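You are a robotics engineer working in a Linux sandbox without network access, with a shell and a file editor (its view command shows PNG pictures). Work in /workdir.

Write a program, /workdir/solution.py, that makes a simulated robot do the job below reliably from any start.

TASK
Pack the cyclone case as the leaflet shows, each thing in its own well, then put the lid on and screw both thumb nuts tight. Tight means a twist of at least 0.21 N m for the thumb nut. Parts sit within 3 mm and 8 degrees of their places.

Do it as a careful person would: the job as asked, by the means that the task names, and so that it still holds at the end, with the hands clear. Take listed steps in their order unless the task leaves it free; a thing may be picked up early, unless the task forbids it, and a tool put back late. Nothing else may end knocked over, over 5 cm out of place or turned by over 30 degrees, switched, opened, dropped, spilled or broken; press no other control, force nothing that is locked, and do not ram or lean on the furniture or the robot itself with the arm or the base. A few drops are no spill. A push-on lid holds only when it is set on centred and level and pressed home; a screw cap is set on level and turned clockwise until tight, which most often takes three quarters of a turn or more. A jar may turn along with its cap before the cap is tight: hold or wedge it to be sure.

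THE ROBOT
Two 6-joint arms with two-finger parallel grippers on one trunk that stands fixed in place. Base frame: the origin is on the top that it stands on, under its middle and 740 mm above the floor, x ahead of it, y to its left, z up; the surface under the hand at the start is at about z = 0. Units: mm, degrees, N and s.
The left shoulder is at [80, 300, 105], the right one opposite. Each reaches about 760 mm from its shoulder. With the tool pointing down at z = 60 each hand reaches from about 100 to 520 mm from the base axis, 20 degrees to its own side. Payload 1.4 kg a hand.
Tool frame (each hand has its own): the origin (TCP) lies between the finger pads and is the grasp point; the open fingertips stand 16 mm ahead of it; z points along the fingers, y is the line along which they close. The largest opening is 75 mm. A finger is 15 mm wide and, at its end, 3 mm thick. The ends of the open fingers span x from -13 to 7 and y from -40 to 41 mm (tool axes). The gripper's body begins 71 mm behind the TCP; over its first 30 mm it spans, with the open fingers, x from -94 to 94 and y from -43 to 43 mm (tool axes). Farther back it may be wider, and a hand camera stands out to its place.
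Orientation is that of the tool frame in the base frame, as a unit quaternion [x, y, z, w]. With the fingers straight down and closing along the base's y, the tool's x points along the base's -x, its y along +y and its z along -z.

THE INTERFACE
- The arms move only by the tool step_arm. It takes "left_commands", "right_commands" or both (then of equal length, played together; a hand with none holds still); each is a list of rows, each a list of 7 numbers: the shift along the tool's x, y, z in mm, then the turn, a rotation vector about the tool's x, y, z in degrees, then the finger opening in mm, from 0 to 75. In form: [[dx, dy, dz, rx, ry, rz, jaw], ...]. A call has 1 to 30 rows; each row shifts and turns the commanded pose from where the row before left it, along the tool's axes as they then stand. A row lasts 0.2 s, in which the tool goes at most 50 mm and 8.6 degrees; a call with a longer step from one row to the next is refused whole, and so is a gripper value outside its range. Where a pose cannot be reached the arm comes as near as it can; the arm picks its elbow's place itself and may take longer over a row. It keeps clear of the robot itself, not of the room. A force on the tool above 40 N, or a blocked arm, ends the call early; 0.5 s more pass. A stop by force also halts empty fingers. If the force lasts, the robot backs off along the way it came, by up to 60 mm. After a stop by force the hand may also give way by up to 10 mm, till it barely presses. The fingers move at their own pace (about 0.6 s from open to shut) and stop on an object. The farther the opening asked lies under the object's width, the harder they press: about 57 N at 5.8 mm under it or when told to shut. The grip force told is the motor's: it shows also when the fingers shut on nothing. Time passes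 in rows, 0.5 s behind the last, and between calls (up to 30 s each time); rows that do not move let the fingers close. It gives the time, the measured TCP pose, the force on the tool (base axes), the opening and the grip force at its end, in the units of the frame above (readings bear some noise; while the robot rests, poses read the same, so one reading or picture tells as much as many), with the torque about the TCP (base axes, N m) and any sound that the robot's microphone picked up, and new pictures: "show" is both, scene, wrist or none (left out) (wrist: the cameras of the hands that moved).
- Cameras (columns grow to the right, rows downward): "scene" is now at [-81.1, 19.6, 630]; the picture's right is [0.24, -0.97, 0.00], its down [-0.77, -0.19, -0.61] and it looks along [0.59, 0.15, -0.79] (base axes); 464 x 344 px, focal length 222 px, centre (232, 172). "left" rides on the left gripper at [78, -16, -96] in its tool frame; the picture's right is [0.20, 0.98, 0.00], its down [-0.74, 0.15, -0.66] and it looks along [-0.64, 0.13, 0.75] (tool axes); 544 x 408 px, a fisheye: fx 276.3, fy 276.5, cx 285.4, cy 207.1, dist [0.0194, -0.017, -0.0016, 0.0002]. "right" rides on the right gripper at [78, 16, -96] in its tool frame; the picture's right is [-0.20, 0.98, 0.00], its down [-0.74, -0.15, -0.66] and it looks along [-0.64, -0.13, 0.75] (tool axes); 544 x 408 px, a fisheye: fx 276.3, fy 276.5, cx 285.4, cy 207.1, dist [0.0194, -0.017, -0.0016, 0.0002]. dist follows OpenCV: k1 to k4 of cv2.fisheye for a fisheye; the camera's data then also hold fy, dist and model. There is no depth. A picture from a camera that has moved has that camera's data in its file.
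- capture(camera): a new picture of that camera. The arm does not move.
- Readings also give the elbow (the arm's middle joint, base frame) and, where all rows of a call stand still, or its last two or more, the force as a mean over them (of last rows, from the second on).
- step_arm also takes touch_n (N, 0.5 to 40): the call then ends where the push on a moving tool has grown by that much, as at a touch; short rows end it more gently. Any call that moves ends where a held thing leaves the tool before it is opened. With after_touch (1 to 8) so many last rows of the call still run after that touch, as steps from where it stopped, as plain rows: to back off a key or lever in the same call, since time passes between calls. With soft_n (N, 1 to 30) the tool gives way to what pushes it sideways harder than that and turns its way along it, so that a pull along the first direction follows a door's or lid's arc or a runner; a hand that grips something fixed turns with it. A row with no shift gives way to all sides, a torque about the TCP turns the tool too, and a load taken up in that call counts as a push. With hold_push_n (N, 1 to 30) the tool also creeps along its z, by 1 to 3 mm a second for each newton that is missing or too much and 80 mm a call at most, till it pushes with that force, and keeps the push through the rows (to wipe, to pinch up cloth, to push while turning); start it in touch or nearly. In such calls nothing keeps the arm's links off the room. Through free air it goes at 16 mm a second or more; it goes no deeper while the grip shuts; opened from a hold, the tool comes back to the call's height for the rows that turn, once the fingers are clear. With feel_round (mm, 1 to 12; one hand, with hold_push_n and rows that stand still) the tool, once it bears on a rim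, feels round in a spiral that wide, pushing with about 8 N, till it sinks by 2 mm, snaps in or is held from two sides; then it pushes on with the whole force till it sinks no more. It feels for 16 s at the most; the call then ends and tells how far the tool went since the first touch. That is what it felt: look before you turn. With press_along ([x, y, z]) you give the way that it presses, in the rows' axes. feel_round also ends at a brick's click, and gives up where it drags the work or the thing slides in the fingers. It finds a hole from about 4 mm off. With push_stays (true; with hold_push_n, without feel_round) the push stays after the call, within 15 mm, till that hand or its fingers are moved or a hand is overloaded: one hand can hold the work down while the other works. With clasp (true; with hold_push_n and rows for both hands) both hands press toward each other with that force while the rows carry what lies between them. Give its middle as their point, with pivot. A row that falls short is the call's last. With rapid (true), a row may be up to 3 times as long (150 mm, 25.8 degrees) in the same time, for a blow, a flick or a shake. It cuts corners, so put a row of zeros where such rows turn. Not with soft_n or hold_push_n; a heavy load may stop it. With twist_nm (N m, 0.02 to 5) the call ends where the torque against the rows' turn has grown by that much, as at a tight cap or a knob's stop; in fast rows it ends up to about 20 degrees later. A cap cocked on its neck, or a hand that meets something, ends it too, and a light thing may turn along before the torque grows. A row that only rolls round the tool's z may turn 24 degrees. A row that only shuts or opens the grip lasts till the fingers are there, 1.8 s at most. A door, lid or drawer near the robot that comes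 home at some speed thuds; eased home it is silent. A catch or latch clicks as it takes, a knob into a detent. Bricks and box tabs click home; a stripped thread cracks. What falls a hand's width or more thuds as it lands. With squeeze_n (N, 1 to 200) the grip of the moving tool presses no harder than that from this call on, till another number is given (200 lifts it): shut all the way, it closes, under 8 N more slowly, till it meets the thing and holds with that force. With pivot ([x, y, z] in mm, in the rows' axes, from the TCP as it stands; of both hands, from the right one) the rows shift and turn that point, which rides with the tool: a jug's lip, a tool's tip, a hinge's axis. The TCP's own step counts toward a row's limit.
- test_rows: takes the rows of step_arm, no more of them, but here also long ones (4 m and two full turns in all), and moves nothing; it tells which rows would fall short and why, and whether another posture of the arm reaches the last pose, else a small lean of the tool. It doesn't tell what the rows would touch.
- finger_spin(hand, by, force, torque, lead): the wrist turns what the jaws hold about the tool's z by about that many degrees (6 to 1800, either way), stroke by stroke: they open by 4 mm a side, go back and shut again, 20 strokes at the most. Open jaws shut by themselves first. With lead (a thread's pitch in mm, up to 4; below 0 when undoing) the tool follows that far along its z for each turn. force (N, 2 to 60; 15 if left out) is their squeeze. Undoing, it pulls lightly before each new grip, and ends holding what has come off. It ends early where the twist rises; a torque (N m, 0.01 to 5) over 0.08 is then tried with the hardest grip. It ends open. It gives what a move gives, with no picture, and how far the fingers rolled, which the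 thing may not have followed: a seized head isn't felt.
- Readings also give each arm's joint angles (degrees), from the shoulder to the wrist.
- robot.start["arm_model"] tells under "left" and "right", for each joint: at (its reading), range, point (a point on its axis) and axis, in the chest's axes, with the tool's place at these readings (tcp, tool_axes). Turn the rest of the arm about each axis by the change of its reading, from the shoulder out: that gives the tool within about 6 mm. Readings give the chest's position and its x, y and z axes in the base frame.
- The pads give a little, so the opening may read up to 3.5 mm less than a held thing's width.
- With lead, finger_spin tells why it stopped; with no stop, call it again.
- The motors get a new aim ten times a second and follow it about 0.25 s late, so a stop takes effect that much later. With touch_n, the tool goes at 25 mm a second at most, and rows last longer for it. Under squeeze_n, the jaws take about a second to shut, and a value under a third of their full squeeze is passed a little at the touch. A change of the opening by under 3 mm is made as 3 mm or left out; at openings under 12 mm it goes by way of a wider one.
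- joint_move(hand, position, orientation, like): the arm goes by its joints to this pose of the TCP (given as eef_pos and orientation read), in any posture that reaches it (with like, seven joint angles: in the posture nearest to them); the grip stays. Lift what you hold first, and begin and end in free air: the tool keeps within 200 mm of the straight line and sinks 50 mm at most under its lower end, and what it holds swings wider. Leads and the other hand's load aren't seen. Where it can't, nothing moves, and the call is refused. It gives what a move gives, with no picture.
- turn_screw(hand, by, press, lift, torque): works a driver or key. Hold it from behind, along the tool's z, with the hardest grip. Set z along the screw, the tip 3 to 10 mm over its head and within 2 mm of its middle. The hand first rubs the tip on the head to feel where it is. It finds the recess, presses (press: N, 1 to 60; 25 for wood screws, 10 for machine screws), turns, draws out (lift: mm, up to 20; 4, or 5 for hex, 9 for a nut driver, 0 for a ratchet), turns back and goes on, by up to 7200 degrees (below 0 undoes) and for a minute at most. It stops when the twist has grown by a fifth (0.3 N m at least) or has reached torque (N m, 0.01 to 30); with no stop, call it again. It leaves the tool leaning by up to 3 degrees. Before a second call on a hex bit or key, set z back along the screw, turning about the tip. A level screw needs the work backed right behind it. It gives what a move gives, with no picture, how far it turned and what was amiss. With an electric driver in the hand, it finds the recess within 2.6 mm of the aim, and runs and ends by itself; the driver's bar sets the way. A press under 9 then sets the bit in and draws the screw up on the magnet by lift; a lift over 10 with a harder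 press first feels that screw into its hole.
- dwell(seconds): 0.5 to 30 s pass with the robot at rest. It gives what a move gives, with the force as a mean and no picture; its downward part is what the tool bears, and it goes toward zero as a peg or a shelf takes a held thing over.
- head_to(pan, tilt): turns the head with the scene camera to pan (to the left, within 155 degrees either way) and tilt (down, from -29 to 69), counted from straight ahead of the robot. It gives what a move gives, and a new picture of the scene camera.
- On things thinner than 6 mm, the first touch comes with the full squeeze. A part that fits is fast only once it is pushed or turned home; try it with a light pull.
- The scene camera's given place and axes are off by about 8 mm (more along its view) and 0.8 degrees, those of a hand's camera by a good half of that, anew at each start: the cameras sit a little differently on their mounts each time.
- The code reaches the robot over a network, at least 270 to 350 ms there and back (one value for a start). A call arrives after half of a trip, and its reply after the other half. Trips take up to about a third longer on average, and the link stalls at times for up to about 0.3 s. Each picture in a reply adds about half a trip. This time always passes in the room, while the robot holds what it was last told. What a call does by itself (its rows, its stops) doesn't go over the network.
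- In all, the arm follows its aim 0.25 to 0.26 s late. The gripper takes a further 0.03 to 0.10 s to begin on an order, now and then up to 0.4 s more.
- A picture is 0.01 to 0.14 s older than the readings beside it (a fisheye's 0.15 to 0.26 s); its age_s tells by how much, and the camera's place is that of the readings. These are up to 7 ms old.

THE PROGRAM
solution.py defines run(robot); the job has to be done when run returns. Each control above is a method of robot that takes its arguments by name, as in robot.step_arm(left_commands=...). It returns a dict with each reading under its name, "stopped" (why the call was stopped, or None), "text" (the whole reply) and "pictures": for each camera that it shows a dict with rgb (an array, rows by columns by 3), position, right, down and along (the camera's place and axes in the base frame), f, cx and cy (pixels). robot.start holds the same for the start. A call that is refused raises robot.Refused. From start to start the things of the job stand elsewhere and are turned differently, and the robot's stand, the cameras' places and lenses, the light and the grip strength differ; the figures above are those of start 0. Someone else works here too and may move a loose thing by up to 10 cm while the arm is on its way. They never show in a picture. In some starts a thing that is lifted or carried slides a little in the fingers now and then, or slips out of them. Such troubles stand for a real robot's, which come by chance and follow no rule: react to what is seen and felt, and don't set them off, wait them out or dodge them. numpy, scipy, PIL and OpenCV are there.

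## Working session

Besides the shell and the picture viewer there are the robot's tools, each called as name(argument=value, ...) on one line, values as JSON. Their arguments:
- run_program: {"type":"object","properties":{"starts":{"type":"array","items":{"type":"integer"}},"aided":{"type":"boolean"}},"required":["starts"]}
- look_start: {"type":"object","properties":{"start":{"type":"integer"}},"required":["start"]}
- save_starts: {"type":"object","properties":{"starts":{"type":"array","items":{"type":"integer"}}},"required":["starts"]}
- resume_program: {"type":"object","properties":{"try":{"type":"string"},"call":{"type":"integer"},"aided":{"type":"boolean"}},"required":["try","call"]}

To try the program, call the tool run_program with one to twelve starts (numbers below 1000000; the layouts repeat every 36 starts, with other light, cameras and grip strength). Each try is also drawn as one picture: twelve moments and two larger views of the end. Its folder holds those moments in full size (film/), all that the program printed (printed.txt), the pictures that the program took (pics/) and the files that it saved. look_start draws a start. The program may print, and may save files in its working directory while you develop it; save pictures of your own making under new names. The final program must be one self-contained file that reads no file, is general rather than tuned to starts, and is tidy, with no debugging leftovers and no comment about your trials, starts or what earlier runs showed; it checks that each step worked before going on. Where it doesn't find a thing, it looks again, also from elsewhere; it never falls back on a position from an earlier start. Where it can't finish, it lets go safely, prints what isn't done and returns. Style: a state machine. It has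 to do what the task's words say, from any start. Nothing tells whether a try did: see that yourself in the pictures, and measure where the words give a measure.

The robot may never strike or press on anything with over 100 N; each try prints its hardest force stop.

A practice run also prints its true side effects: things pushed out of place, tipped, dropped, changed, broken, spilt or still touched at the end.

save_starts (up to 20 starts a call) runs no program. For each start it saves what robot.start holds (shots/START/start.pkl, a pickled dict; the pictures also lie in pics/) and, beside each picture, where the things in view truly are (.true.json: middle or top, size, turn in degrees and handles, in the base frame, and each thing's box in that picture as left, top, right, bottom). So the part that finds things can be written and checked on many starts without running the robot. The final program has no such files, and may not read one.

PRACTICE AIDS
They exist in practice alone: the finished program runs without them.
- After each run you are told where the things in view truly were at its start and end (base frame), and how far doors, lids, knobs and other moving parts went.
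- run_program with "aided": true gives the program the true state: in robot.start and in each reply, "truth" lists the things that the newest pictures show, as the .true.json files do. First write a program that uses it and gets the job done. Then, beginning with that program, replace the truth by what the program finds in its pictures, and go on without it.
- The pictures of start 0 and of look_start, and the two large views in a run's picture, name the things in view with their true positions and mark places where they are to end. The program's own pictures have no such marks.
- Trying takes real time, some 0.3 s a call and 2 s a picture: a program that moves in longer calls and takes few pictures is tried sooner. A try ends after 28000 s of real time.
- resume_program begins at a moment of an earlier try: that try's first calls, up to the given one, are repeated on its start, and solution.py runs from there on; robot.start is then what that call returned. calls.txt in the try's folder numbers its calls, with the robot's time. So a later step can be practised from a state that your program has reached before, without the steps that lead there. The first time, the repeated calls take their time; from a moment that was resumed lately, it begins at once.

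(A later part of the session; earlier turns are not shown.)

```bash
cd /workdir; ls src; wc -l src/*
```

```text
a_geom.py
b_colours.py
b_model.py
b_zkit.py
c_vision.py
d_move.py
d_plan.py
e_job.py
   162 src/a_geom.py
    28 src/b_colours.py
   141 src/b_model.py
   138 src/b_zkit.py
   732 src/c_vision.py
   301 src/d_move.py
   225 src/d_plan.py
   549 src/e_job.py
  2276 total
```

```bash
cd /workdir; cat src/c_vision.py
```

```text
# ---------------------------------------------------------------- pictures

STRIDE = 3
SIGHT = 280.0
RANDOM = np.random.default_rng(0)


def climb(score, dims, rounds=6, count=100):
    """The best of a brood of vectors that starts as standard normal draws, and its score."""
    brood = np.vstack([np.zeros(dims), RANDOM.normal(size=(3 * count, dims))])
    for _ in range(rounds):
        scores = score(brood)
        elite = brood[np.argsort(-scores)[:count // 8]]
        a, b, c = elite[RANDOM.integers(len(elite), size=(3, count))]
        brood = np.vstack([elite, a + 0.6 * (b - c) + RANDOM.normal(0, 0.02, a.shape)])
    return brood[0], scores.max()


class Lens:
    """A camera's projection and the colour that the table has in it."""

    def __init__(self, picture):
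        self.height, self.width = picture["rgb"].shape[:2]
        self.focal = np.array([picture["f"], picture.get("fy", picture["f"])])
        self.centre = np.array([picture["cx"], picture["cy"]])
        self.angles = np.linspace(0, 1.55, 800)
        self.radii = np.tan(self.angles)
        if "dist" in picture:
            self.radii = self.angles * np.polyval([*picture["dist"][::-1], 1], self.angles ** 2)
        cells = np.stack(np.meshgrid(np.arange(1, self.width + 1, STRIDE), np.arange(1, self.height + 1, STRIDE)), -1)
        self.rows, self.columns = cells.shape[:2]
        self.cells = cells.reshape(-1, 2)
        self.grid = self.rays(self.cells)
        self.shades = []

    def pixels(self, points):
        out = np.hypot(points[..., 0], points[..., 1]) + 1e-9
        scale = np.interp(np.arctan2(out, points[..., 2]), self.angles, self.radii) / out
        return points[..., :2] * scale[..., None] * self.focal + self.centre

    def rays(self, pixels):
        flat = (pixels - self.centre) / self.focal
        angle = np.interp(norm(flat), self.radii, self.angles)[..., None]
        return np.concatenate([unit(flat) * np.sin(angle), np.cos(angle)], -1)

    def inside(self, pixels, margin=0):
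        u, v = pixels[..., 0], pixels[..., 1]
        return ((u >= margin) & (u <= self.width - 1 - margin) & (v >= margin) & (v <= self.height - 1 - margin)
                & ((u - self.centre[0]) ** 2 + (v - self.centre[1]) ** 2 < (292 - margin) ** 2))

    def index(self, pixels):
        """Flat pixel and cell numbers."""
        u = np.clip(pixels[..., 0] + 0.5, 0, self.width - 1).astype(int)
        v = np.clip(pixels[..., 1] + 0.5, 0, self.height - 1).astype(int)
        return v * self.width + u, v // STRIDE * self.columns + u // STRIDE

    def balance(self, rgb):
        """The table's colour: the commonest light, greenish shade of the first pictures."""
        if len(self.shades) < 25:
            rgb = rgb[::2, ::2].reshape(-1, 3) + 1.0
            tint = np.log(rgb[:, [0, 2]] / rgb[:, [1]])
            green = (tint[:, 0] < -0.02) & (tint[:, 0] > -0.6) & (abs(tint[:, 1] + 0.08) < 0.25) & (rgb[:, 1] > 60)
            if green.mean() > 0.05:
                near = norm(tint - np.median(tint[green], 0)) < 0.06
                self.shades += [np.median(rgb[green & near], 0)] if (green & near).any() else []
        shades = np.array(self.shades or [TABLE_RGB])
        return np.median(shades / shades[:, [1]], 0) * np.median(shades[:, 1])


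class View:
    """One picture, with the log-likelihood of every paint at each of its pixels."""

    def __init__(self, lens, picture, mount):
        self.lens, self.mount = lens, mount
        self.rgb = cv2.GaussianBlur(np.float32(picture["rgb"]), (0, 0), 0.7)
        colour = np.log(self.rgb.reshape(-1, 3) / np.float32(lens.balance(self.rgb)) + np.float32(0.08)).T
        terms = np.vstack([colour, colour[[0, 1, 2, 0, 0, 1]] * colour[[0, 1, 2, 1, 2, 2]]])
        self.like = np.zeros((UNKNOWN + 1, colour.shape[1]), np.float32)
        for row, (mean, triangle, stray) in zip(self.like, COLOURS.values()):
            mean, root = np.array(mean), np.zeros((3, 3))
            root[np.tril_indices(3)] = triangle
            k = np.linalg.inv(root @ root.T)
            weights = np.float32([*(k @ mean), *(-np.diag(k) / 2), -k[0, 1], -k[0, 2], -k[1, 2]])
            level = (np.log(np.linalg.det(k)) - mean @ k @ mean) / 2 - 2
            np.maximum(weights @ terms + np.float32(level), np.float32(np.log(stray)), out=row)

    @property
    def camera(self):
        return self.mount.pose()

    def shows(self, point):
        return self.lens.inside(self.lens.pixels(apply(inv(self.camera), point[None])), 5)[0]

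    def gain(self, paint, other, pixel):
        """How much better one paint explains the pixels than another."""
        return np.clip(self.like[paint, pixel] - self.like[other, pixel], -4, 4)

    def match(self, shape, poses, behind, density=1):
        """Summed gain and visible area (px) of a shape at some poses."""
        points, normals, paints, area = shape.skin(density * int(60 + min(shape.radius ** 2 / 15, 900)))
        poses = inv(self.camera) @ poses
        points = apply(poses, points)
        far = norm(points)
        facing = -np.sum(points * (normals @ np.swapaxes(poses[..., :3, :3], -1, -2)), -1)
        pixels = self.lens.pixels(points)
        pixel, cell = self.lens.index(pixels)
        depth, paint = behind
        shown = (facing > 0) & self.lens.inside(pixels) & (far < depth[cell] + 3)
        weight = shown * facing / far ** 3 * area * self.lens.focal.prod()
        return np.sum(weight * self.gain(paints, paint[cell], pixel), -1), weight.sum(-1)

    def find_edges(self, pixels, normals, paints, reach):
        """Offsets along the normals to the steps between two paints; NaN where there is none."""
        steps = np.arange(-reach - 2, reach + 2.1, 0.5)
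        lines = np.float32(pixels[:, None] + normals[:, None] * steps[:, None])
        aside = np.float32(normals[:, None, ::-1] * (1, -1))
        profile = sum(cv2.remap(self.rgb, lines + k * aside, None, cv2.INTER_LINEAR) for k in (-1, 0, 1)) / 3
        slope = norm(profile[:, 4:] - profile[:, :-4]) / 2
        side = np.clip(self.gain(paints[:, :1], paints[:, 1:], self.lens.index(lines)[0]), -2, 2)
        contrast = side[:, :-8] - side[:, 8:]
        left, peak, right = slope[:, 1:-3], slope[:, 2:-2], slope[:, 3:-1]
        merit = np.log(peak + 1e-3) + 0.5 * contrast - (steps[4:-4] / reach) ** 2
        merit[(peak < left) | (peak <= right) | (peak < 2.5) | (contrast < 0.7)] = -np.inf
        best = np.arange(len(merit)), merit.argmax(1)
        fine = (right - left)[best] / np.maximum((2 * peak - left - right)[best], 1e-6) / 4
        return np.where(np.isfinite(merit[best]), steps[4:-4][best[1]] + fine, np.nan)

    def marks(self, parts, count, reach):
        """For the first so many parts: points on their visible edges, the normals, and where the picture has them."""
        lens, camera = self.lens, self.camera
        owner, local, points, ahead = [], [], [], []
        for k, (shape, pose) in enumerate(parts[:count]):
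            T = inv(camera) @ pose
            p, along = shape.outline(place(inv(T)), np.clip(shape.radius / norm(place(T)) / 7, 3 / lens.focal[0], 6 / lens.focal[0]))
            owner, local = owner + [np.full(len(p), k)], local + [p]
            points, ahead = points + [apply(T, p)], ahead + [apply(T, p + 0.1 * along)]
        owner, local, points, ahead = (np.concatenate(a) for a in (owner, local, points, ahead))
        pixels = lens.pixels(points)
        normals = unit(lens.pixels(ahead) - pixels)[:, ::-1] * (1, -1)
        i = np.flatnonzero(lens.inside(pixels, reach + 4))
        probes = pixels[i, None] + normals[i, None] * np.array([-2.5, -1, 0, 1, 2.5])[:, None]
        depth, paint = (a.reshape(-1, 5) for a in front(cast(parts, camera, lens.rays(probes).reshape(-1, 3))))
        clean = ((depth[:, 2] > norm(points[i]) - 0.5) & (paint[:, 1] != paint[:, 3])
                 & (paint[:, 0] == paint[:, 1]) & (paint[:, 3] == paint[:, 4]))
        i, paint = i[clean], paint[clean]
        offsets = self.find_edges(pixels[i], normals[i], paint[:, [1, 3]], reach) if len(i) else np.zeros(0)
        found = pixels[i] + normals[i] * offsets[:, None]
        return [(local[i][own], normals[i][own], found[own]) for k in range(count) for own in [owner[i] == k]]

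    def tug(self, camera, pose, marks, reach):
        """Stiffness and force with which the marks draw a thing, and how many of them agree with it."""
        local, normals, found = (a[np.isfinite(marks[2][:, 0])] for a in marks)
        points = apply(pose, local)
        pixels = self.lens.pixels(apply(inv(camera), points + np.vstack([np.zeros(3), 0.01 * np.eye(3)])[:, None]))
        miss = np.sum((found - pixels[0]) * normals, 1)
        slope = np.sum((pixels[1:] - pixels[0]) * normals, 2).T / 0.01
        wrench = np.hstack([np.cross(points, slope), slope])
        weight = 1 / (1 + (miss / (0.3 * reach)) ** 2) / (0.5 ** 2 * max(1, len(miss) / 40))
        return wrench.T * weight @ wrench, wrench.T @ (weight * miss), np.exp(-miss ** 2 / 2).sum()

    def rate(self, shape, pose, others, behind):
        camera = self.camera
        marks = self.marks([(shape, pose), *others], 1, 2)[0]
        return Fit(pose, *self.match(shape, pose, behind, 3), self.tug(camera, pose, marks, 2)[2], len(marks[0]))

    def search(self, shape, pivot, pose, sigma, behind):
        """The pose, loose about a pivot, at which a shape's paints explain most."""
        free, offset = np.flatnonzero(sigma > 0.5), inv(pivot) @ pose

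        def poses(z):
            v = np.zeros(z.shape[:-1] + (6,))
            v[..., free] = z * sigma[free]
            return pivot @ twist(v) @ offset

        z, gain = climb(lambda z: self.match(shape, poses(z), behind)[0], len(free), 2 + len(free), 24 * len(free))
        return poses(z), gain

    def settle(self, shape, pivot, pose, sigma, others):
        """The pose, loose about a pivot, at which a shape's edges fit best."""
        camera, offset, v = self.camera, inv(pivot) @ pose, np.zeros(6)
        spring = 1 / (sigma + 1e-3) ** 2
        for reach in (5, 3):
            marks = self.marks([(shape, pose), *others], 1, reach)[0]
            for _ in range(3):
                stiffness, force, _ = self.tug(camera, pose, marks, reach)
                screws = adjoint(pivot @ twist(v))
                v += np.linalg.solve(screws.T @ stiffness @ screws + np.diag(spring), screws.T @ force - spring * v)
                pose = pivot @ twist(v) @ offset
        return pose


class Fit(namedtuple("Fit", "pose gain area support marks")):
    """How a thing at a pose agrees with a picture: by colour over its area, and by edges at its marks."""

    @property
    def merit(self):
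        return self.gain / max(60, np.sqrt(self.area)) + self.support - 0.4 * self.marks

    @property
    def rank(self):
        """Where a picture leaves it open, a thing more likely stands than lies."""
        return self.merit + 4 * (self.pose[2, 2] > 0.9)

    @property
    def good(self):
        colour, edges = self.gain / max(self.area, 1), self.support / max(self.marks, 1)
        return self.support > 7 and colour > 0.3 and edges > 0.4 and colour + 4 * edges > 3.4

    @property
    def fair(self):
        """Shiny things mirror the table and pale ones have faint edges, so one clear sign may make up for the other."""
        return (self.good or self.support > max(20, 0.5 * self.marks) and self.gain > -0.2 * self.area
                or self.support > max(12, 0.25 * self.marks) and self.gain > 2.2 * self.area)


def cast(parts, camera, rays):
    """Depth and paint that each (shape, pose) shows along camera rays; the table comes last."""
    depth = np.full((len(parts) + 1, len(rays)), np.inf, np.float32)
    paint = np.full(depth.shape, TABLE, np.uint8)
    for k, (shape, pose) in enumerate(parts):
        T = inv(pose) @ camera
        i = rays_near(apply(inv(T), shape.middle[None])[0], shape.radius, np.zeros(3), rays)
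        if len(i):
            depth[k, i], paint[k, i] = shape.hit(place(T), rays[i] @ T[:3, :3].T)
    depth[-1] = (camera[2, 3] + 5) / np.maximum(-rays @ camera[2, :3], 1e-3)
    return depth, paint


def front(layers, without=None):
    """Depth and paint of the nearest layer."""
    depth, paint = layers if without is None else (np.delete(a, without, 0) for a in layers)
    nearest = depth.argmin(0), np.arange(depth.shape[1])
    return depth[nearest], paint[nearest]


# ---------------------------------------------------------------- the filter
# Six unknowns belong to each frame: a rotation vector and a shift, or an arm's joint errors.

JOINT_ERROR = np.full(6, 2.0)
SAG = np.array([0.4, 0.4, 0.4, 1.3, 1.3, 1.3])
MOUNT_ERROR = np.array([0.5, 0.5, 0.5, 3.5, 3.5, 3.5])
HEAD_ERROR = np.array([0.8, 0.8, 0.8, 6.0, 6.0, 10.0])
FLAT = np.array([0.05, 0.05, 8.0, 7.0, 7.0, 0.1])
ASKEW = np.array([10.0, 10.0, 8.0, 7.0, 7.0, 9.0])
SLID = np.array([0.4, 10.0, 0.4, 4.0, 0.2, 4.0])
SEATED = np.array([1.0, 1.0, 0.5, 0.4, 0.4, 0.3])
NUDGE = np.array([0.0, 0.0, 0.1, 0.3, 0.3, 0.0])
PAD = 6.0
FIXED = np.full(6, 0.01)
READING = np.array([0.06, 0.06, 0.06, 0.05, 0.05, 0.05])


def slop_of(kind, slop):
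    """A nut's outline hardly tells its tilt, so that isn't left loose."""
    return np.minimum(slop, (1, 1, 99, 99, 99, 99)) if kind == "nut" else slop


def adjoint(T):
    """Maps a twist in the frame T to spin (radians) and shift at the origin of the base frame."""
    spin = np.radians(T[:3, :3])
    return np.block([[spin, np.zeros((3, 3))], [np.cross(place(T), spin.T).T, T[:3, :3]]])


class Filter:
    def __init__(self):
        self.x, self.cov = np.zeros(0), np.zeros((0, 0))

    def new_slot(self):
        self.x, self.cov = np.pad(self.x, (0, 6)), np.pad(self.cov, (0, 6))
        return slice(len(self.x) - 6, len(self.x))

    def fade(self, slot, keep, sigma):
        """Keeps a share of what is known about a slot and makes up the rest with noise."""
        self.x[slot] *= keep
        self.cov[slot] *= keep
        self.cov[:, slot] *= keep
        self.blur(slot, np.sqrt(1 - keep ** 2) * sigma)

    def blur(self, slot, sigma):
        self.cov[slot, slot] += np.diag(np.square(sigma))

    def measure(self, rows, misses, noise):
        """Takes in that rows @ (change of the unknowns) should come to the misses; noise is a covariance's root."""
        gain = np.linalg.solve(rows @ self.cov @ rows.T + noise @ noise.T, rows @ self.cov).T
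        self.x += gain @ misses
        self.cov -= gain @ rows @ self.cov


class Frame:
    """The pose parent @ anchor @ (twist of the unknowns) @ offset."""

    def __init__(self, state, parent, anchor, sigma):
        self.state, self.slot = state, state.new_slot()
        self.parent, self.anchor, self.offset = parent, anchor, EYE
        state.blur(self.slot, sigma)

    def pivot(self):
        return (self.parent.pose() if self.parent else EYE) @ self.anchor @ twist(self.state.x[self.slot])

    def pose(self):
        return self.pivot() @ self.offset

    def screws(self):
< truncated lines 304-488 >
...      upper, fore, wrist, tool = links(hand, self.joints[hand].angles() if q is None else q)
        return [(UPPER_ARM, upper), (FOREARM, fore), (WRIST_BLOCK, wrist), (GRIPPER, tool), (STALK[hand], tool)]

    def scenery(self, name, first=None):
        """The bodies to compare with a camera's picture, and all parts that it may show, those first."""
        bodies = [b for b in self.present() if b.status != "packed"] + self.fingers.get(name, [])
        first = bodies if first is None else first
        parts = [(b.shape, b.pose()) for b in first + [b for b in bodies if b not in first]]
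        parts += [(POLE_FOOT if name == "scene" else POLE, EYE)]
        for hand in HANDS:
            parts += [(FOOT, shift(*BASE[hand][:2]))] + self.arm_parts(hand)[:4 if hand == name else 5]
            parts += [(f.shape, f.pose()) for f in self.fingers[hand] if hand != name]
        return first, parts

    def render(self, name):
        bodies, parts = self.scenery(name)
        return bodies, parts, cast(parts, self.camera[name].pose(), self.lens[name].grid)

    def observe(self, name, picture, kinds=(), fallen=()):
        """Learns from a picture; looks in it for new things of some kinds, and for fallen ones."""
        camera = self.camera[name]
        view = View(self.lens[name], picture, camera)
        if name == "scene":
            camera.anchor = shift(*picture["position"])
            camera.anchor[:3, :3] = np.array([picture["right"], picture["down"], picture["along"]]).T
        if name in self.unsighted:
            self.sight_fingers(name, view)
        pull = self.align(name, view, "loose")
        for body in self.review(name, view, [b for b in self.present() if b.parent is camera.parent and b.status == "held"]):
            pull[body.slot] = 0
        self.refine(name, view, None, pull)
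        loose = [b for b in self.present() if b.status == "loose" and b.kind != "leaflet"]
        changed = self.review(name, view, loose)
        changed += self.detect(name, view, sorted({*kinds, *(b.kind for b in loose if b.status == "lost")}), fallen)
        if changed:
            self.refine(name, view, changed, 0)
        return view

    def sight_fingers(self, name, view):
        """Learns how a hand's camera sits, if both fingers stand out clearly."""
        before = self.state.x.copy(), self.state.cov.copy()
        self.unsighted.remove(name)
        self.refine(name, view, self.fingers[name], self.align(name, view, "finger"))
        fingers, parts = self.scenery(name, self.fingers[name])
        if any(view.tug(view.camera, finger.pose(), marks, 2)[2] <= 0.65 * max(len(marks[0]), 20)
               for finger, marks in zip(fingers, view.marks(parts, 2, 2))):
            self.state.x, self.state.cov = before
            self.unsighted.add(name)

    def align(self, name, view, status):
        """Shifts the camera till the paints of some bodies fall on their colours; gives the change."""
        lens, camera, pull = view.lens, self.camera[name], np.zeros(len(self.state.x))
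        for _ in range(3):
            bodies, _, layers = self.render(name)
            depth, paint = front(layers)
            still = [k for k, b in enumerate(bodies) if b.status == status and b.kind != "leaflet"]
            owner = layers[0].argmin(0)
            shown = np.isin(owner, still) & lens.inside(lens.cells)
            if shown.sum() < 30:
                break
            pose = camera.pose()
            shares = np.bincount(owner[shown], minlength=len(bodies))
            screws = sum(bodies[k].screws() * shares[k] / shown.sum() for k in still if shares[k]) - camera.screws()
            screws = np.linalg.solve(adjoint(pose), screws)
            root = np.linalg.cholesky(screws @ self.state.cov @ screws.T + 1e-6 * np.eye(6)) * 1.3
            points = lens.grid[shown] * depth[shown, None]
            flow = (lens.pixels(apply(twist(root.T * 0.01), points)) - lens.cells[shown]) / 0.01
            spread = np.sqrt(np.mean(np.sum(flow ** 2, (0, 2))))
            if spread < 1.5:
                break
            flat = paint.reshape(lens.rows, lens.columns)
            band = cv2.morphologyEx(flat, cv2.MORPH_GRADIENT, np.ones((3, 3)), iterations=int(2 + spread / 2)).ravel()
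            chosen = RANDOM.permutation(np.flatnonzero(band[shown]))[:700]
            cells, paints, flow = lens.cells[shown][chosen], paint[shown][chosen], flow[:, chosen]
            clear = (owner == len(layers[0]) - 1) | np.isin(owner, still)

            def score(z):
                pixels = cells + np.tensordot(z, flow, 1)
                pixel, cell = lens.index(pixels)
                return np.sum(view.gain(paints, TABLE, pixel) * clear[cell] * lens.inside(pixels), 1) / 8 - np.sum(z * z, 1)

            z = climb(score, 6, 9, int(np.clip(12 * spread, 80, 300)))[0]
            change = self.state.cov @ screws.T @ np.linalg.solve(root.T, z) * 1.3 ** 2
            self.state.x += change
            pull += change
            if np.abs(np.tensordot(z, flow, 1)).max() < 12:
                break
        return pull

    def review(self, name, view, chosen):
        """Follows things that have shifted or face the other way, and drops those that are gone; lists the first."""
        if not chosen:
            return []
        bodies, parts, layers = self.render(name)
        changed = []
        for k, body in enumerate(bodies):
            if body not in chosen:
                continue
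            body.fit, whole = None, np.isfinite(layers[0][k]).sum() * STRIDE ** 2
            if whole < 200:
                continue
            behind, others = front(layers, k), parts[:k] + parts[k + 1:]
            old = best = view.rate(body.shape, body.pose(), others, behind)
            if old.area < max(200, 0.25 * whole):
                continue
            pivot = body.pivot() if body.status == "held" else shift(*body.middle())
            seated = body.status == "loose" and body.parent is not None
            for scale, enough in ((0, 1.0 if body.status == "held" else 0.7), (1, 0.7), (2.5, 0.5)):
                if best.fair and (seated or best.support >= enough * best.marks):
                    break
                pose = view.search(body.shape, pivot, old.pose, scale * body.slop, behind)[0] if scale else old.pose
                new = view.rate(body.shape, view.settle(body.shape, pivot, pose, body.slop, others), others, behind)
                swing = between(new.pose[:3, 2], old.pose[:3, 2]) / body.slop[:2].max()
                if new.fair and new.merit > max(best.merit, old.merit + 3 + 0.15 * old.marks + swing ** 2 / 4):
                    best = new
            if KINDS[body.kind].period == 360 and body.status == "loose" and body.facing < 60 and best.pose[2, 2] > 0.9:
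                pose = view.search(body.shape, pivot, best.pose @ turn(2, 180), body.slop / 2, behind)[0]
                new = view.rate(body.shape, view.settle(body.shape, pivot, pose, body.slop, others), others, behind)
                body.facing += best.merit - new.merit
                best, body.facing = new if body.facing < 0 else best, abs(body.facing)
            if body.strayed and body.parent is None and (body.fallen or best.support < 0.7 * best.marks):
                for new, slop in self.fits(view, body.kind, True, behind, others):
                    middle = apply(new.pose, body.shape.middle[None])[0]
                    if new.good and new.rank > best.rank + 3 and norm(middle - place(pivot)) < body.shape.radius:
                        best, pivot, body.slop = new, shift(*middle), slop
            body.fit, body.sightings = best, body.sightings + best.good
            if best is not old:
                body.put(body.parent, pivot, best.pose, body.slop)
                changed.append(body)
            elif (old.gain < -0.3 * old.area - 700 and old.support < 0.35 * old.marks
                  and body.status != "held" and view.shows(body.middle())):
                body.status = "lost"
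        return changed

    def guesses(self, view, kind, fallen, behind, count=2400):
        """Poses that bring a spot of a kind's telltale paints on a like pixel which nothing known explains."""
        lens, camera, shape = view.lens, view.camera, self.shape_of(kind)
        points, normals, paints, _ = shape.skin(400)
        rays, pixel = lens.grid @ camera[:3, :3].T, lens.index(lens.cells)[0]
        sight = SIGHT + 5 * shape.radius
        usable = lens.inside(lens.cells) & (camera[2, 3] - shape.high[2] < -rays[:, 2] * sight)
        lies = rests(kind)[:None if fallen else 1]
        grounds = [0.0] + [z for seat in WELLS if seat.kind == kind and fallen for z in (0.0, FOAM, seat.z)]
        found = [np.zeros((0, 4, 4))]
        for paint in (PAINT[name] for name in KINDS[kind].telltales):
            odd = np.flatnonzero(usable & (view.gain(paint, behind[1], pixel) > 2) & (view.like[paint, pixel] > -1))
            if len(odd) > 5 and paint in paints:
                n = min(count, 30 * len(odd)) * (1 + 3 * fallen)
                cell, sample = RANDOM.choice(odd, n), RANDOM.choice(np.flatnonzero(paints == paint), n)
                ground = RANDOM.choice(grounds, n)
                poses = shift(z=ground) @ turn(2, RANDOM.uniform(0, 360, n)) @ lies[RANDOM.integers(len(lies), size=n)]
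                spot = apply(poses, points[sample, None])[:, 0]
                far = (camera[2, 3] - spot[:, 2]) / np.maximum(-rays[cell, 2], 1e-3)
                poses[:, :3, 3] += place(camera) + rays[cell] * far[:, None] - spot
                facing = np.einsum("nij,nj,ni->n", poses[:, :3, :3], normals[sample], rays[cell]) < 0
                on_case = np.any([b.shape.distance(apply(inv(b.pose()), place(poses) * (1, 1, 0.1))) < 10
                                  for b in self.present("case")] + [np.zeros(n, bool)], 0)
                found.append(poses[facing & (far > 0) & (far < np.minimum(behind[0][cell] + 10, sight)) & (on_case == (ground > 0))])
        return np.vstack(found)

    def candidates(self, view, kind, fallen, behind):
        """The distinct poses at which a kind's paints explain most, each with its slop."""
        shape, period = self.shape_of(kind), KINDS[kind].period
        poses = self.guesses(view, kind, fallen, behind)
        if not len(poses):
            return
        gain = np.array([1, 1.5]) @ np.hstack([view.match(shape, part, behind) for part in np.array_split(poses, 1 + len(poses) // 300)])
        middles = apply(poses, shape.middle[None])[:, 0]
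        for _ in range(KINDS[kind].count + 3 + 3 * fallen):
            k = gain.argmax()
            if gain[k] < 300:
                return
            pivot, slop = shift(*middles[k]), slop_of(kind, ASKEW if shape.lowest(poses[k]) > 1 else FLAT)
            sigma = np.r_[slop[:2], 15.0 * (period > 0 or poses[k, 2, 2] < 0.9), np.full(2, shape.radius / 5), slop[5]]
            pose, merit = view.search(shape, pivot, poses[k], sigma, behind)
            middle = apply(pose, shape.middle[None])[0]
            if merit > 0:
                yield pose, slop
            if merit > 0 and period == 360:
                yield view.search(shape, shift(*middle), pose @ turn(2, 180), sigma / 2, behind)[0], slop
            alike = (between(poses[:, :3, 2], pose[:3, 2]) < 50) & (norm(middles - middle) < 0.7 * shape.radius)
            gain[alike & ((merit > 0) | (norm(middles - middles[k]) < 0.3 * shape.radius))] = gain[k] = 0

    def fits(self, view, kind, fallen, behind, parts):
        """How well each candidate of a kind fits, with its slop."""
        shape = self.shape_of(kind)
        for pose, slop in self.candidates(view, kind, fallen, behind):
            pose = view.settle(shape, shift(*apply(pose, shape.middle[None])[0]), pose, slop, parts)
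            yield view.rate(shape, pose, parts, behind), slop

    def detect(self, name, view, kinds, fallen):
        """Adds the things that explain the most of what is still unexplained, best first; lists them."""
        if not kinds:
            return []
        _, parts, layers = self.render(name)
        behind, added = front(layers), []
        open_view = np.full(len(behind[0]), np.inf), behind[1]
        fits = [(fit, slop, kind) for kind in kinds for fit, slop in self.fits(view, kind, kind in fallen, behind, parts)]
        for fit, slop, kind in sorted(fits, key=lambda f: -f[0].rank):
            shape = self.shape_of(kind)
            fit = view.rate(shape, fit.pose, parts, behind) if added and fit.good else fit
            middle = apply(fit.pose, shape.middle[None])
            if (fit.good and fit.area > max(300, 0.45 * view.match(shape, fit.pose, open_view)[1])
                    and view.shows(middle[0]) and min(other.distance(apply(inv(pose), middle))[0] for other, pose in parts) > -4
                    and len(self.present(kind)) < KINDS[kind].count + 2 * (shape.radius < 100)):
                added.append(self.add(kind, fit.pose, slop))
                added[-1].fit, added[-1].strayed = fit, kind in fallen
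                _, parts, layers = self.render(name)
                behind = front(layers)
        return added

    def find_leaflet(self, name, view):
        """Looks for the leaflet, which stands behind the case."""
        _, parts, layers = self.render(name)
        shape, pose = SHAPES["leaflet"], self.case.pose() @ LEAFLET_PLACE
        slop = np.array([0.05, 0.05, 2.0, 20.0, 20.0, 0.1])
        for _ in range(2):
            pose = view.settle(shape, pose, view.search(shape, pose, pose, slop, front(layers))[0], slop, parts)
            slop = slop / 2
        self.add("leaflet", pose)

    def refine(self, name, view, bodies, pull):
        """Fits the edges of some bodies, or all, by an iterated Kalman update from a state pulled off its prior."""
        state, prior = self.state, self.state.x - pull
        for reach in (6, 3, 2):
            bodies, parts = self.scenery(name, bodies)
            if not bodies:
                return
            shown = [(b, m) for b, m in zip(bodies, view.marks(parts, len(bodies), reach))
                     if len(m[0]) and not (b.status == "finger" and name in self.unsighted)]
            for _ in range(2):
                info, push = np.zeros(state.cov.shape), np.zeros(len(prior))
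                camera, moves = view.camera, view.mount.screws()
                for body, marks in shown:
                    stiffness, force, _ = view.tug(camera, body.pose(), marks, reach)
                    trust = TRUST.get(body.status, TRUST.get(body.kind, 1.0))
                    screws = (body.screws() - moves) * trust
                    info += screws.T @ stiffness @ screws
                    push += screws.T @ force * trust
                system = np.eye(len(prior)) + state.cov @ info
                state.x = prior + np.linalg.solve(system, state.cov @ (push + info @ (state.x - prior)))
        cov = np.linalg.solve(system, state.cov)
        state.cov = (cov + cov.T) / 2
```

```bash
cd /workdir; sed -n 300,492p src/c_vision.py
```

```text
    def pose(self):
        return self.pivot() @ self.offset

    def screws(self):
        """How the frame moves with each unknown of the filter."""
        screws = self.parent.screws() if self.parent else np.zeros((6, len(self.state.x)))
        screws[:, self.slot] = adjoint(self.pivot())
        return screws

    def put(self, parent, pivot, pose, sigma):
        """Starts anew at a pose, loose about the pivot's axes."""
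        self.parent, self.offset = parent, inv(pivot) @ pose
        self.anchor = inv(parent.pose()) @ pivot if parent else pivot
        self.state.fade(self.slot, 0.0, sigma)

    def hand_over(self, parent, pivot):
        """Rides with another parent from now on, and keeps what is known of its pose."""
        change = np.eye(len(self.state.x))
        change[self.slot] = np.linalg.solve(adjoint(pivot), self.screws() - (parent.screws() if parent else 0))
        cov = change @ self.state.cov @ change.T
        self.put(parent, pivot, self.pose(), FIXED)
        self.state.cov = cov


class Joints(Frame):
    """An arm's flange, from its joint readings and their errors."""

    def __init__(self, state, hand):
        super().__init__(state, None, EYE, JOINT_ERROR)
        self.hand, self.read = hand, np.zeros(6)

    def error(self):
        return self.state.x[self.slot]

    def angles(self):
        return self.read + self.error()

    def limits(self):
        """The range of the true angles; neither they nor their readings get past the joints' ends."""
        return LOW + np.maximum(self.error(), 0), HIGH + np.minimum(self.error(), 0)

    def pose(self):
        return forward(self.hand, self.angles())

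    def screws(self):
        screws = np.zeros((6, len(self.state.x)))
        pose, slope = slopes(self.hand, self.angles())
        screws[:, self.slot] = adjoint(pose) @ slope
        return screws


class Body(Frame):
    """A thing that has been seen; it is loose, held, packed, or lost from sight."""

    def __init__(self, state, kind):
        super().__init__(state, None, EYE, FLAT)
        self.kind, self.shape, self.round = kind, SHAPES[kind], KINDS[kind].period == 0
        self.status, self.slop, self.facing, self.sightings, self.fit = "lost", FLAT, 0.0, 0, None
        self.strayed = False

    @property
    def fallen(self):
        return bool(self.pose()[2, 2] < 0.9)

    def middle(self):
        return apply(self.pose(), self.shape.middle[None])[0]

    def put(self, parent, pivot, pose, sigma):
        """A torch looks the same however it is rolled, so a loose one counts as level."""
        if self.kind == "torch" and self.status == "loose":
            pose = pose @ about(self.shape.middle, turn(0, heading(pose[2, [2, 1]] * (1, -1))))
        super().put(parent, pivot, pose, sigma)

    def lay(self, pose, slop=FLAT):
        """Starts anew at a pose; slop tells in which ways it may lie otherwise."""
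        self.status, self.slop = "loose", slop_of(self.kind, slop) * (1, 1, not self.round or pose[2, 2] < 0.9, 1, 1, 1)
        self.put(None, shift(*apply(pose, self.shape.middle[None])[0]), pose, self.slop)


class Finger:
    def __init__(self, tool, side):
        self.tool, self.side, self.width = tool, side, 75.0
        self.kind, self.status, self.shape, self.screws = "finger", "finger", FINGERS[side > 0], tool.screws

    def pose(self):
        return self.tool.pose() @ shift(y=self.side * self.width / 2)


# ---------------------------------------------------------------- the scene

# What rides with a camera shows the same errors in each picture, so it counts for less.
TRUST = {"held": 0.5, "finger": 0.5, "leaflet": 0.2}
UNSEEN_HEIGHT = 85.0
# These look the same either way up; when one has fallen over, its top points away from where it stood.
ENDS_ALIKE = ("candle", "bandage", "tin", "matchbox")


class World:
    """What is known of the things, arms and cameras; it learns from readings and pictures."""

    def __init__(self, start):
        self.state, self.bodies = Filter(), []
        self.joints = {hand: Joints(self.state, hand) for hand in HANDS}
        self.tool = {hand: Frame(self.state, self.joints[hand], EYE, SAG) for hand in HANDS}
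        self.camera = {hand: Frame(self.state, self.tool[hand], MOUNT[hand], MOUNT_ERROR) for hand in HANDS}
        self.camera["scene"] = Frame(self.state, None, EYE, HEAD_ERROR)
        self.fingers = {hand: [Finger(self.tool[hand], side) for side in (-1, 1)] for hand in HANDS}
        self.unsighted, self.floor = set(HANDS), UNSEEN_HEIGHT
        self.balks, self.failures = ({hand: [] for hand in HANDS} for _ in range(2))
        self.lens = {name: Lens(picture) for name, picture in start["pictures"].items()}
        self.read(start)

    def read(self, reply):
        for hand in HANDS:
            pose, slope = slopes(hand, joints_of(reply, hand))
            miss = untwist(inv(pose) @ tool_of(reply, hand)) / READING
            slope = slope / READING[:, None]
            angles = joints_of(reply, hand) + np.linalg.solve(slope.T @ slope + np.eye(6) / 0.05 ** 2, slope.T @ miss)
            self.state.fade(self.tool[hand].slot, np.exp(-norm(angles - self.joints[hand].read) / 40), SAG)
            self.joints[hand].read = angles
            for finger in self.fingers[hand]:
                finger.width = reply[hand + "_width"]

    def present(self, *kinds):
        return [b for b in self.bodies if b.status != "lost" and (not kinds or b.kind in kinds)]

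    @property
    def case(self):
        return next(b for b in self.bodies if b.kind == "case")

    def shape_of(self, kind):
        return next((b.shape for b in self.bodies if b.kind == kind), SHAPES[kind])

    def pack(self, body, pose):
        """Makes a body a part of the case, at a pose in it."""
        body.put(self.case, self.case.pose() @ pose, self.case.pose() @ pose, FIXED)
        body.status = "packed"
        self.shape_case()

    def unpack(self, body):
        body.status = "lost"
        self.shape_case()

    def shape_case(self):
        packed = [b for b in self.bodies if b.status == "packed"]
        covered = WELL_KINDS * any(b.kind == "lid" for b in packed)
        self.case.shape = Shape(*SHAPES["case"].solids,
                                *(solid.moved(b.anchor) for b in packed if b.kind not in covered for solid in b.shape.solids))

    def add(self, kind, pose, slop=FLAT):
        """Lays a thing of this kind at a pose: the nearest lost one, or a new one."""
        lost = [b for b in self.bodies if b.kind == kind and b.status == "lost"]
        body = min(lost, key=lambda b: norm(place(b.pose()) - place(pose))) if lost else Body(self.state, kind)
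        if not lost:
            self.bodies.append(body)
        elif kind in ENDS_ALIKE and pose[2, 2] < 0.3:
            fall = apply(pose, body.shape.middle[None])[0] - body.middle() + 200 * body.pose()[:3, 2]
            pose = pose @ about(body.shape.middle, turn(0, 180 * (fall[:2] @ pose[:2, 2] < 0)))
        body.lay(pose, slop)
        body.facing, body.sightings = 0.0, 1
        return body

    def grasp(self, hand, body):
        """The fingers have shut on a body, which centres and squares it between them."""
        pivot, pose = self.tool[hand].pose() @ shift(z=PAD), body.pose()
        closing = abs(pivot[:3, 1] @ pose[:3, :3])
        axis = np.argmax((0, np.hypot(*closing[:2]), closing[2]) if body.round else closing)
        others, rolls = [k for k in (2, 0, 1) if k != axis], body.round and axis == 1
        across = unit(np.cross(pivot[:3, 1], pose[:3, others[0]]))
        pivot[:3, :3] = np.c_[across, pivot[:3, 1], np.cross(across, pivot[:3, 1])]
        centre = apply(inv(pose), place(pivot)[None]) * (not rolls, 1, 1)
        centre[0, axis] = body.shape.middle[axis]
        body.hand_over(self.tool[hand], pivot)
        body.status, body.slop = "held", slop_of(body.kind, SLID)
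        self.state.blur(body.slot, np.array([3, 0.7, 0 if rolls else 5, 0.5, 5, 0.3]))
        poses = body.anchor @ twist(np.vstack([np.zeros(6), 0.01 * np.eye(6)])) @ body.offset
        misses = np.c_[apply(poses, centre)[:, 0, 1], np.degrees(poses[:, 1, others]) * (1, not rolls)]
        rows = np.zeros((3, len(self.state.x)))
        rows[:, body.slot] = (misses[1:] - misses[0]).T / 0.01
        self.state.measure(rows, -misses[0], np.diag([0.4, 0.5, 0.5]))

    def touch(self, body, base, height):
        """A body's foot rests at a height on another body."""
        foot = place(body.pose())
        row = np.r_[np.cross(foot, Z), Z] @ (body.screws() - base.screws())
        self.state.measure(row[None], np.array([height - (foot - place(base.pose()))[2]]), np.array([[1.0]]))

    def arm_parts(self, hand, q=None):
        upper, fore, wrist, tool = links(hand, self.joints[hand].angles() if q is None else q)
        return [(UPPER_ARM, upper), (FOREARM, fore), (WRIST_BLOCK, wrist), (GRIPPER, tool), (STALK[hand], tool)]

    def scenery(self, name, first=None):
        """The bodies to compare with a camera's picture, and all parts that it may show, those first."""
```

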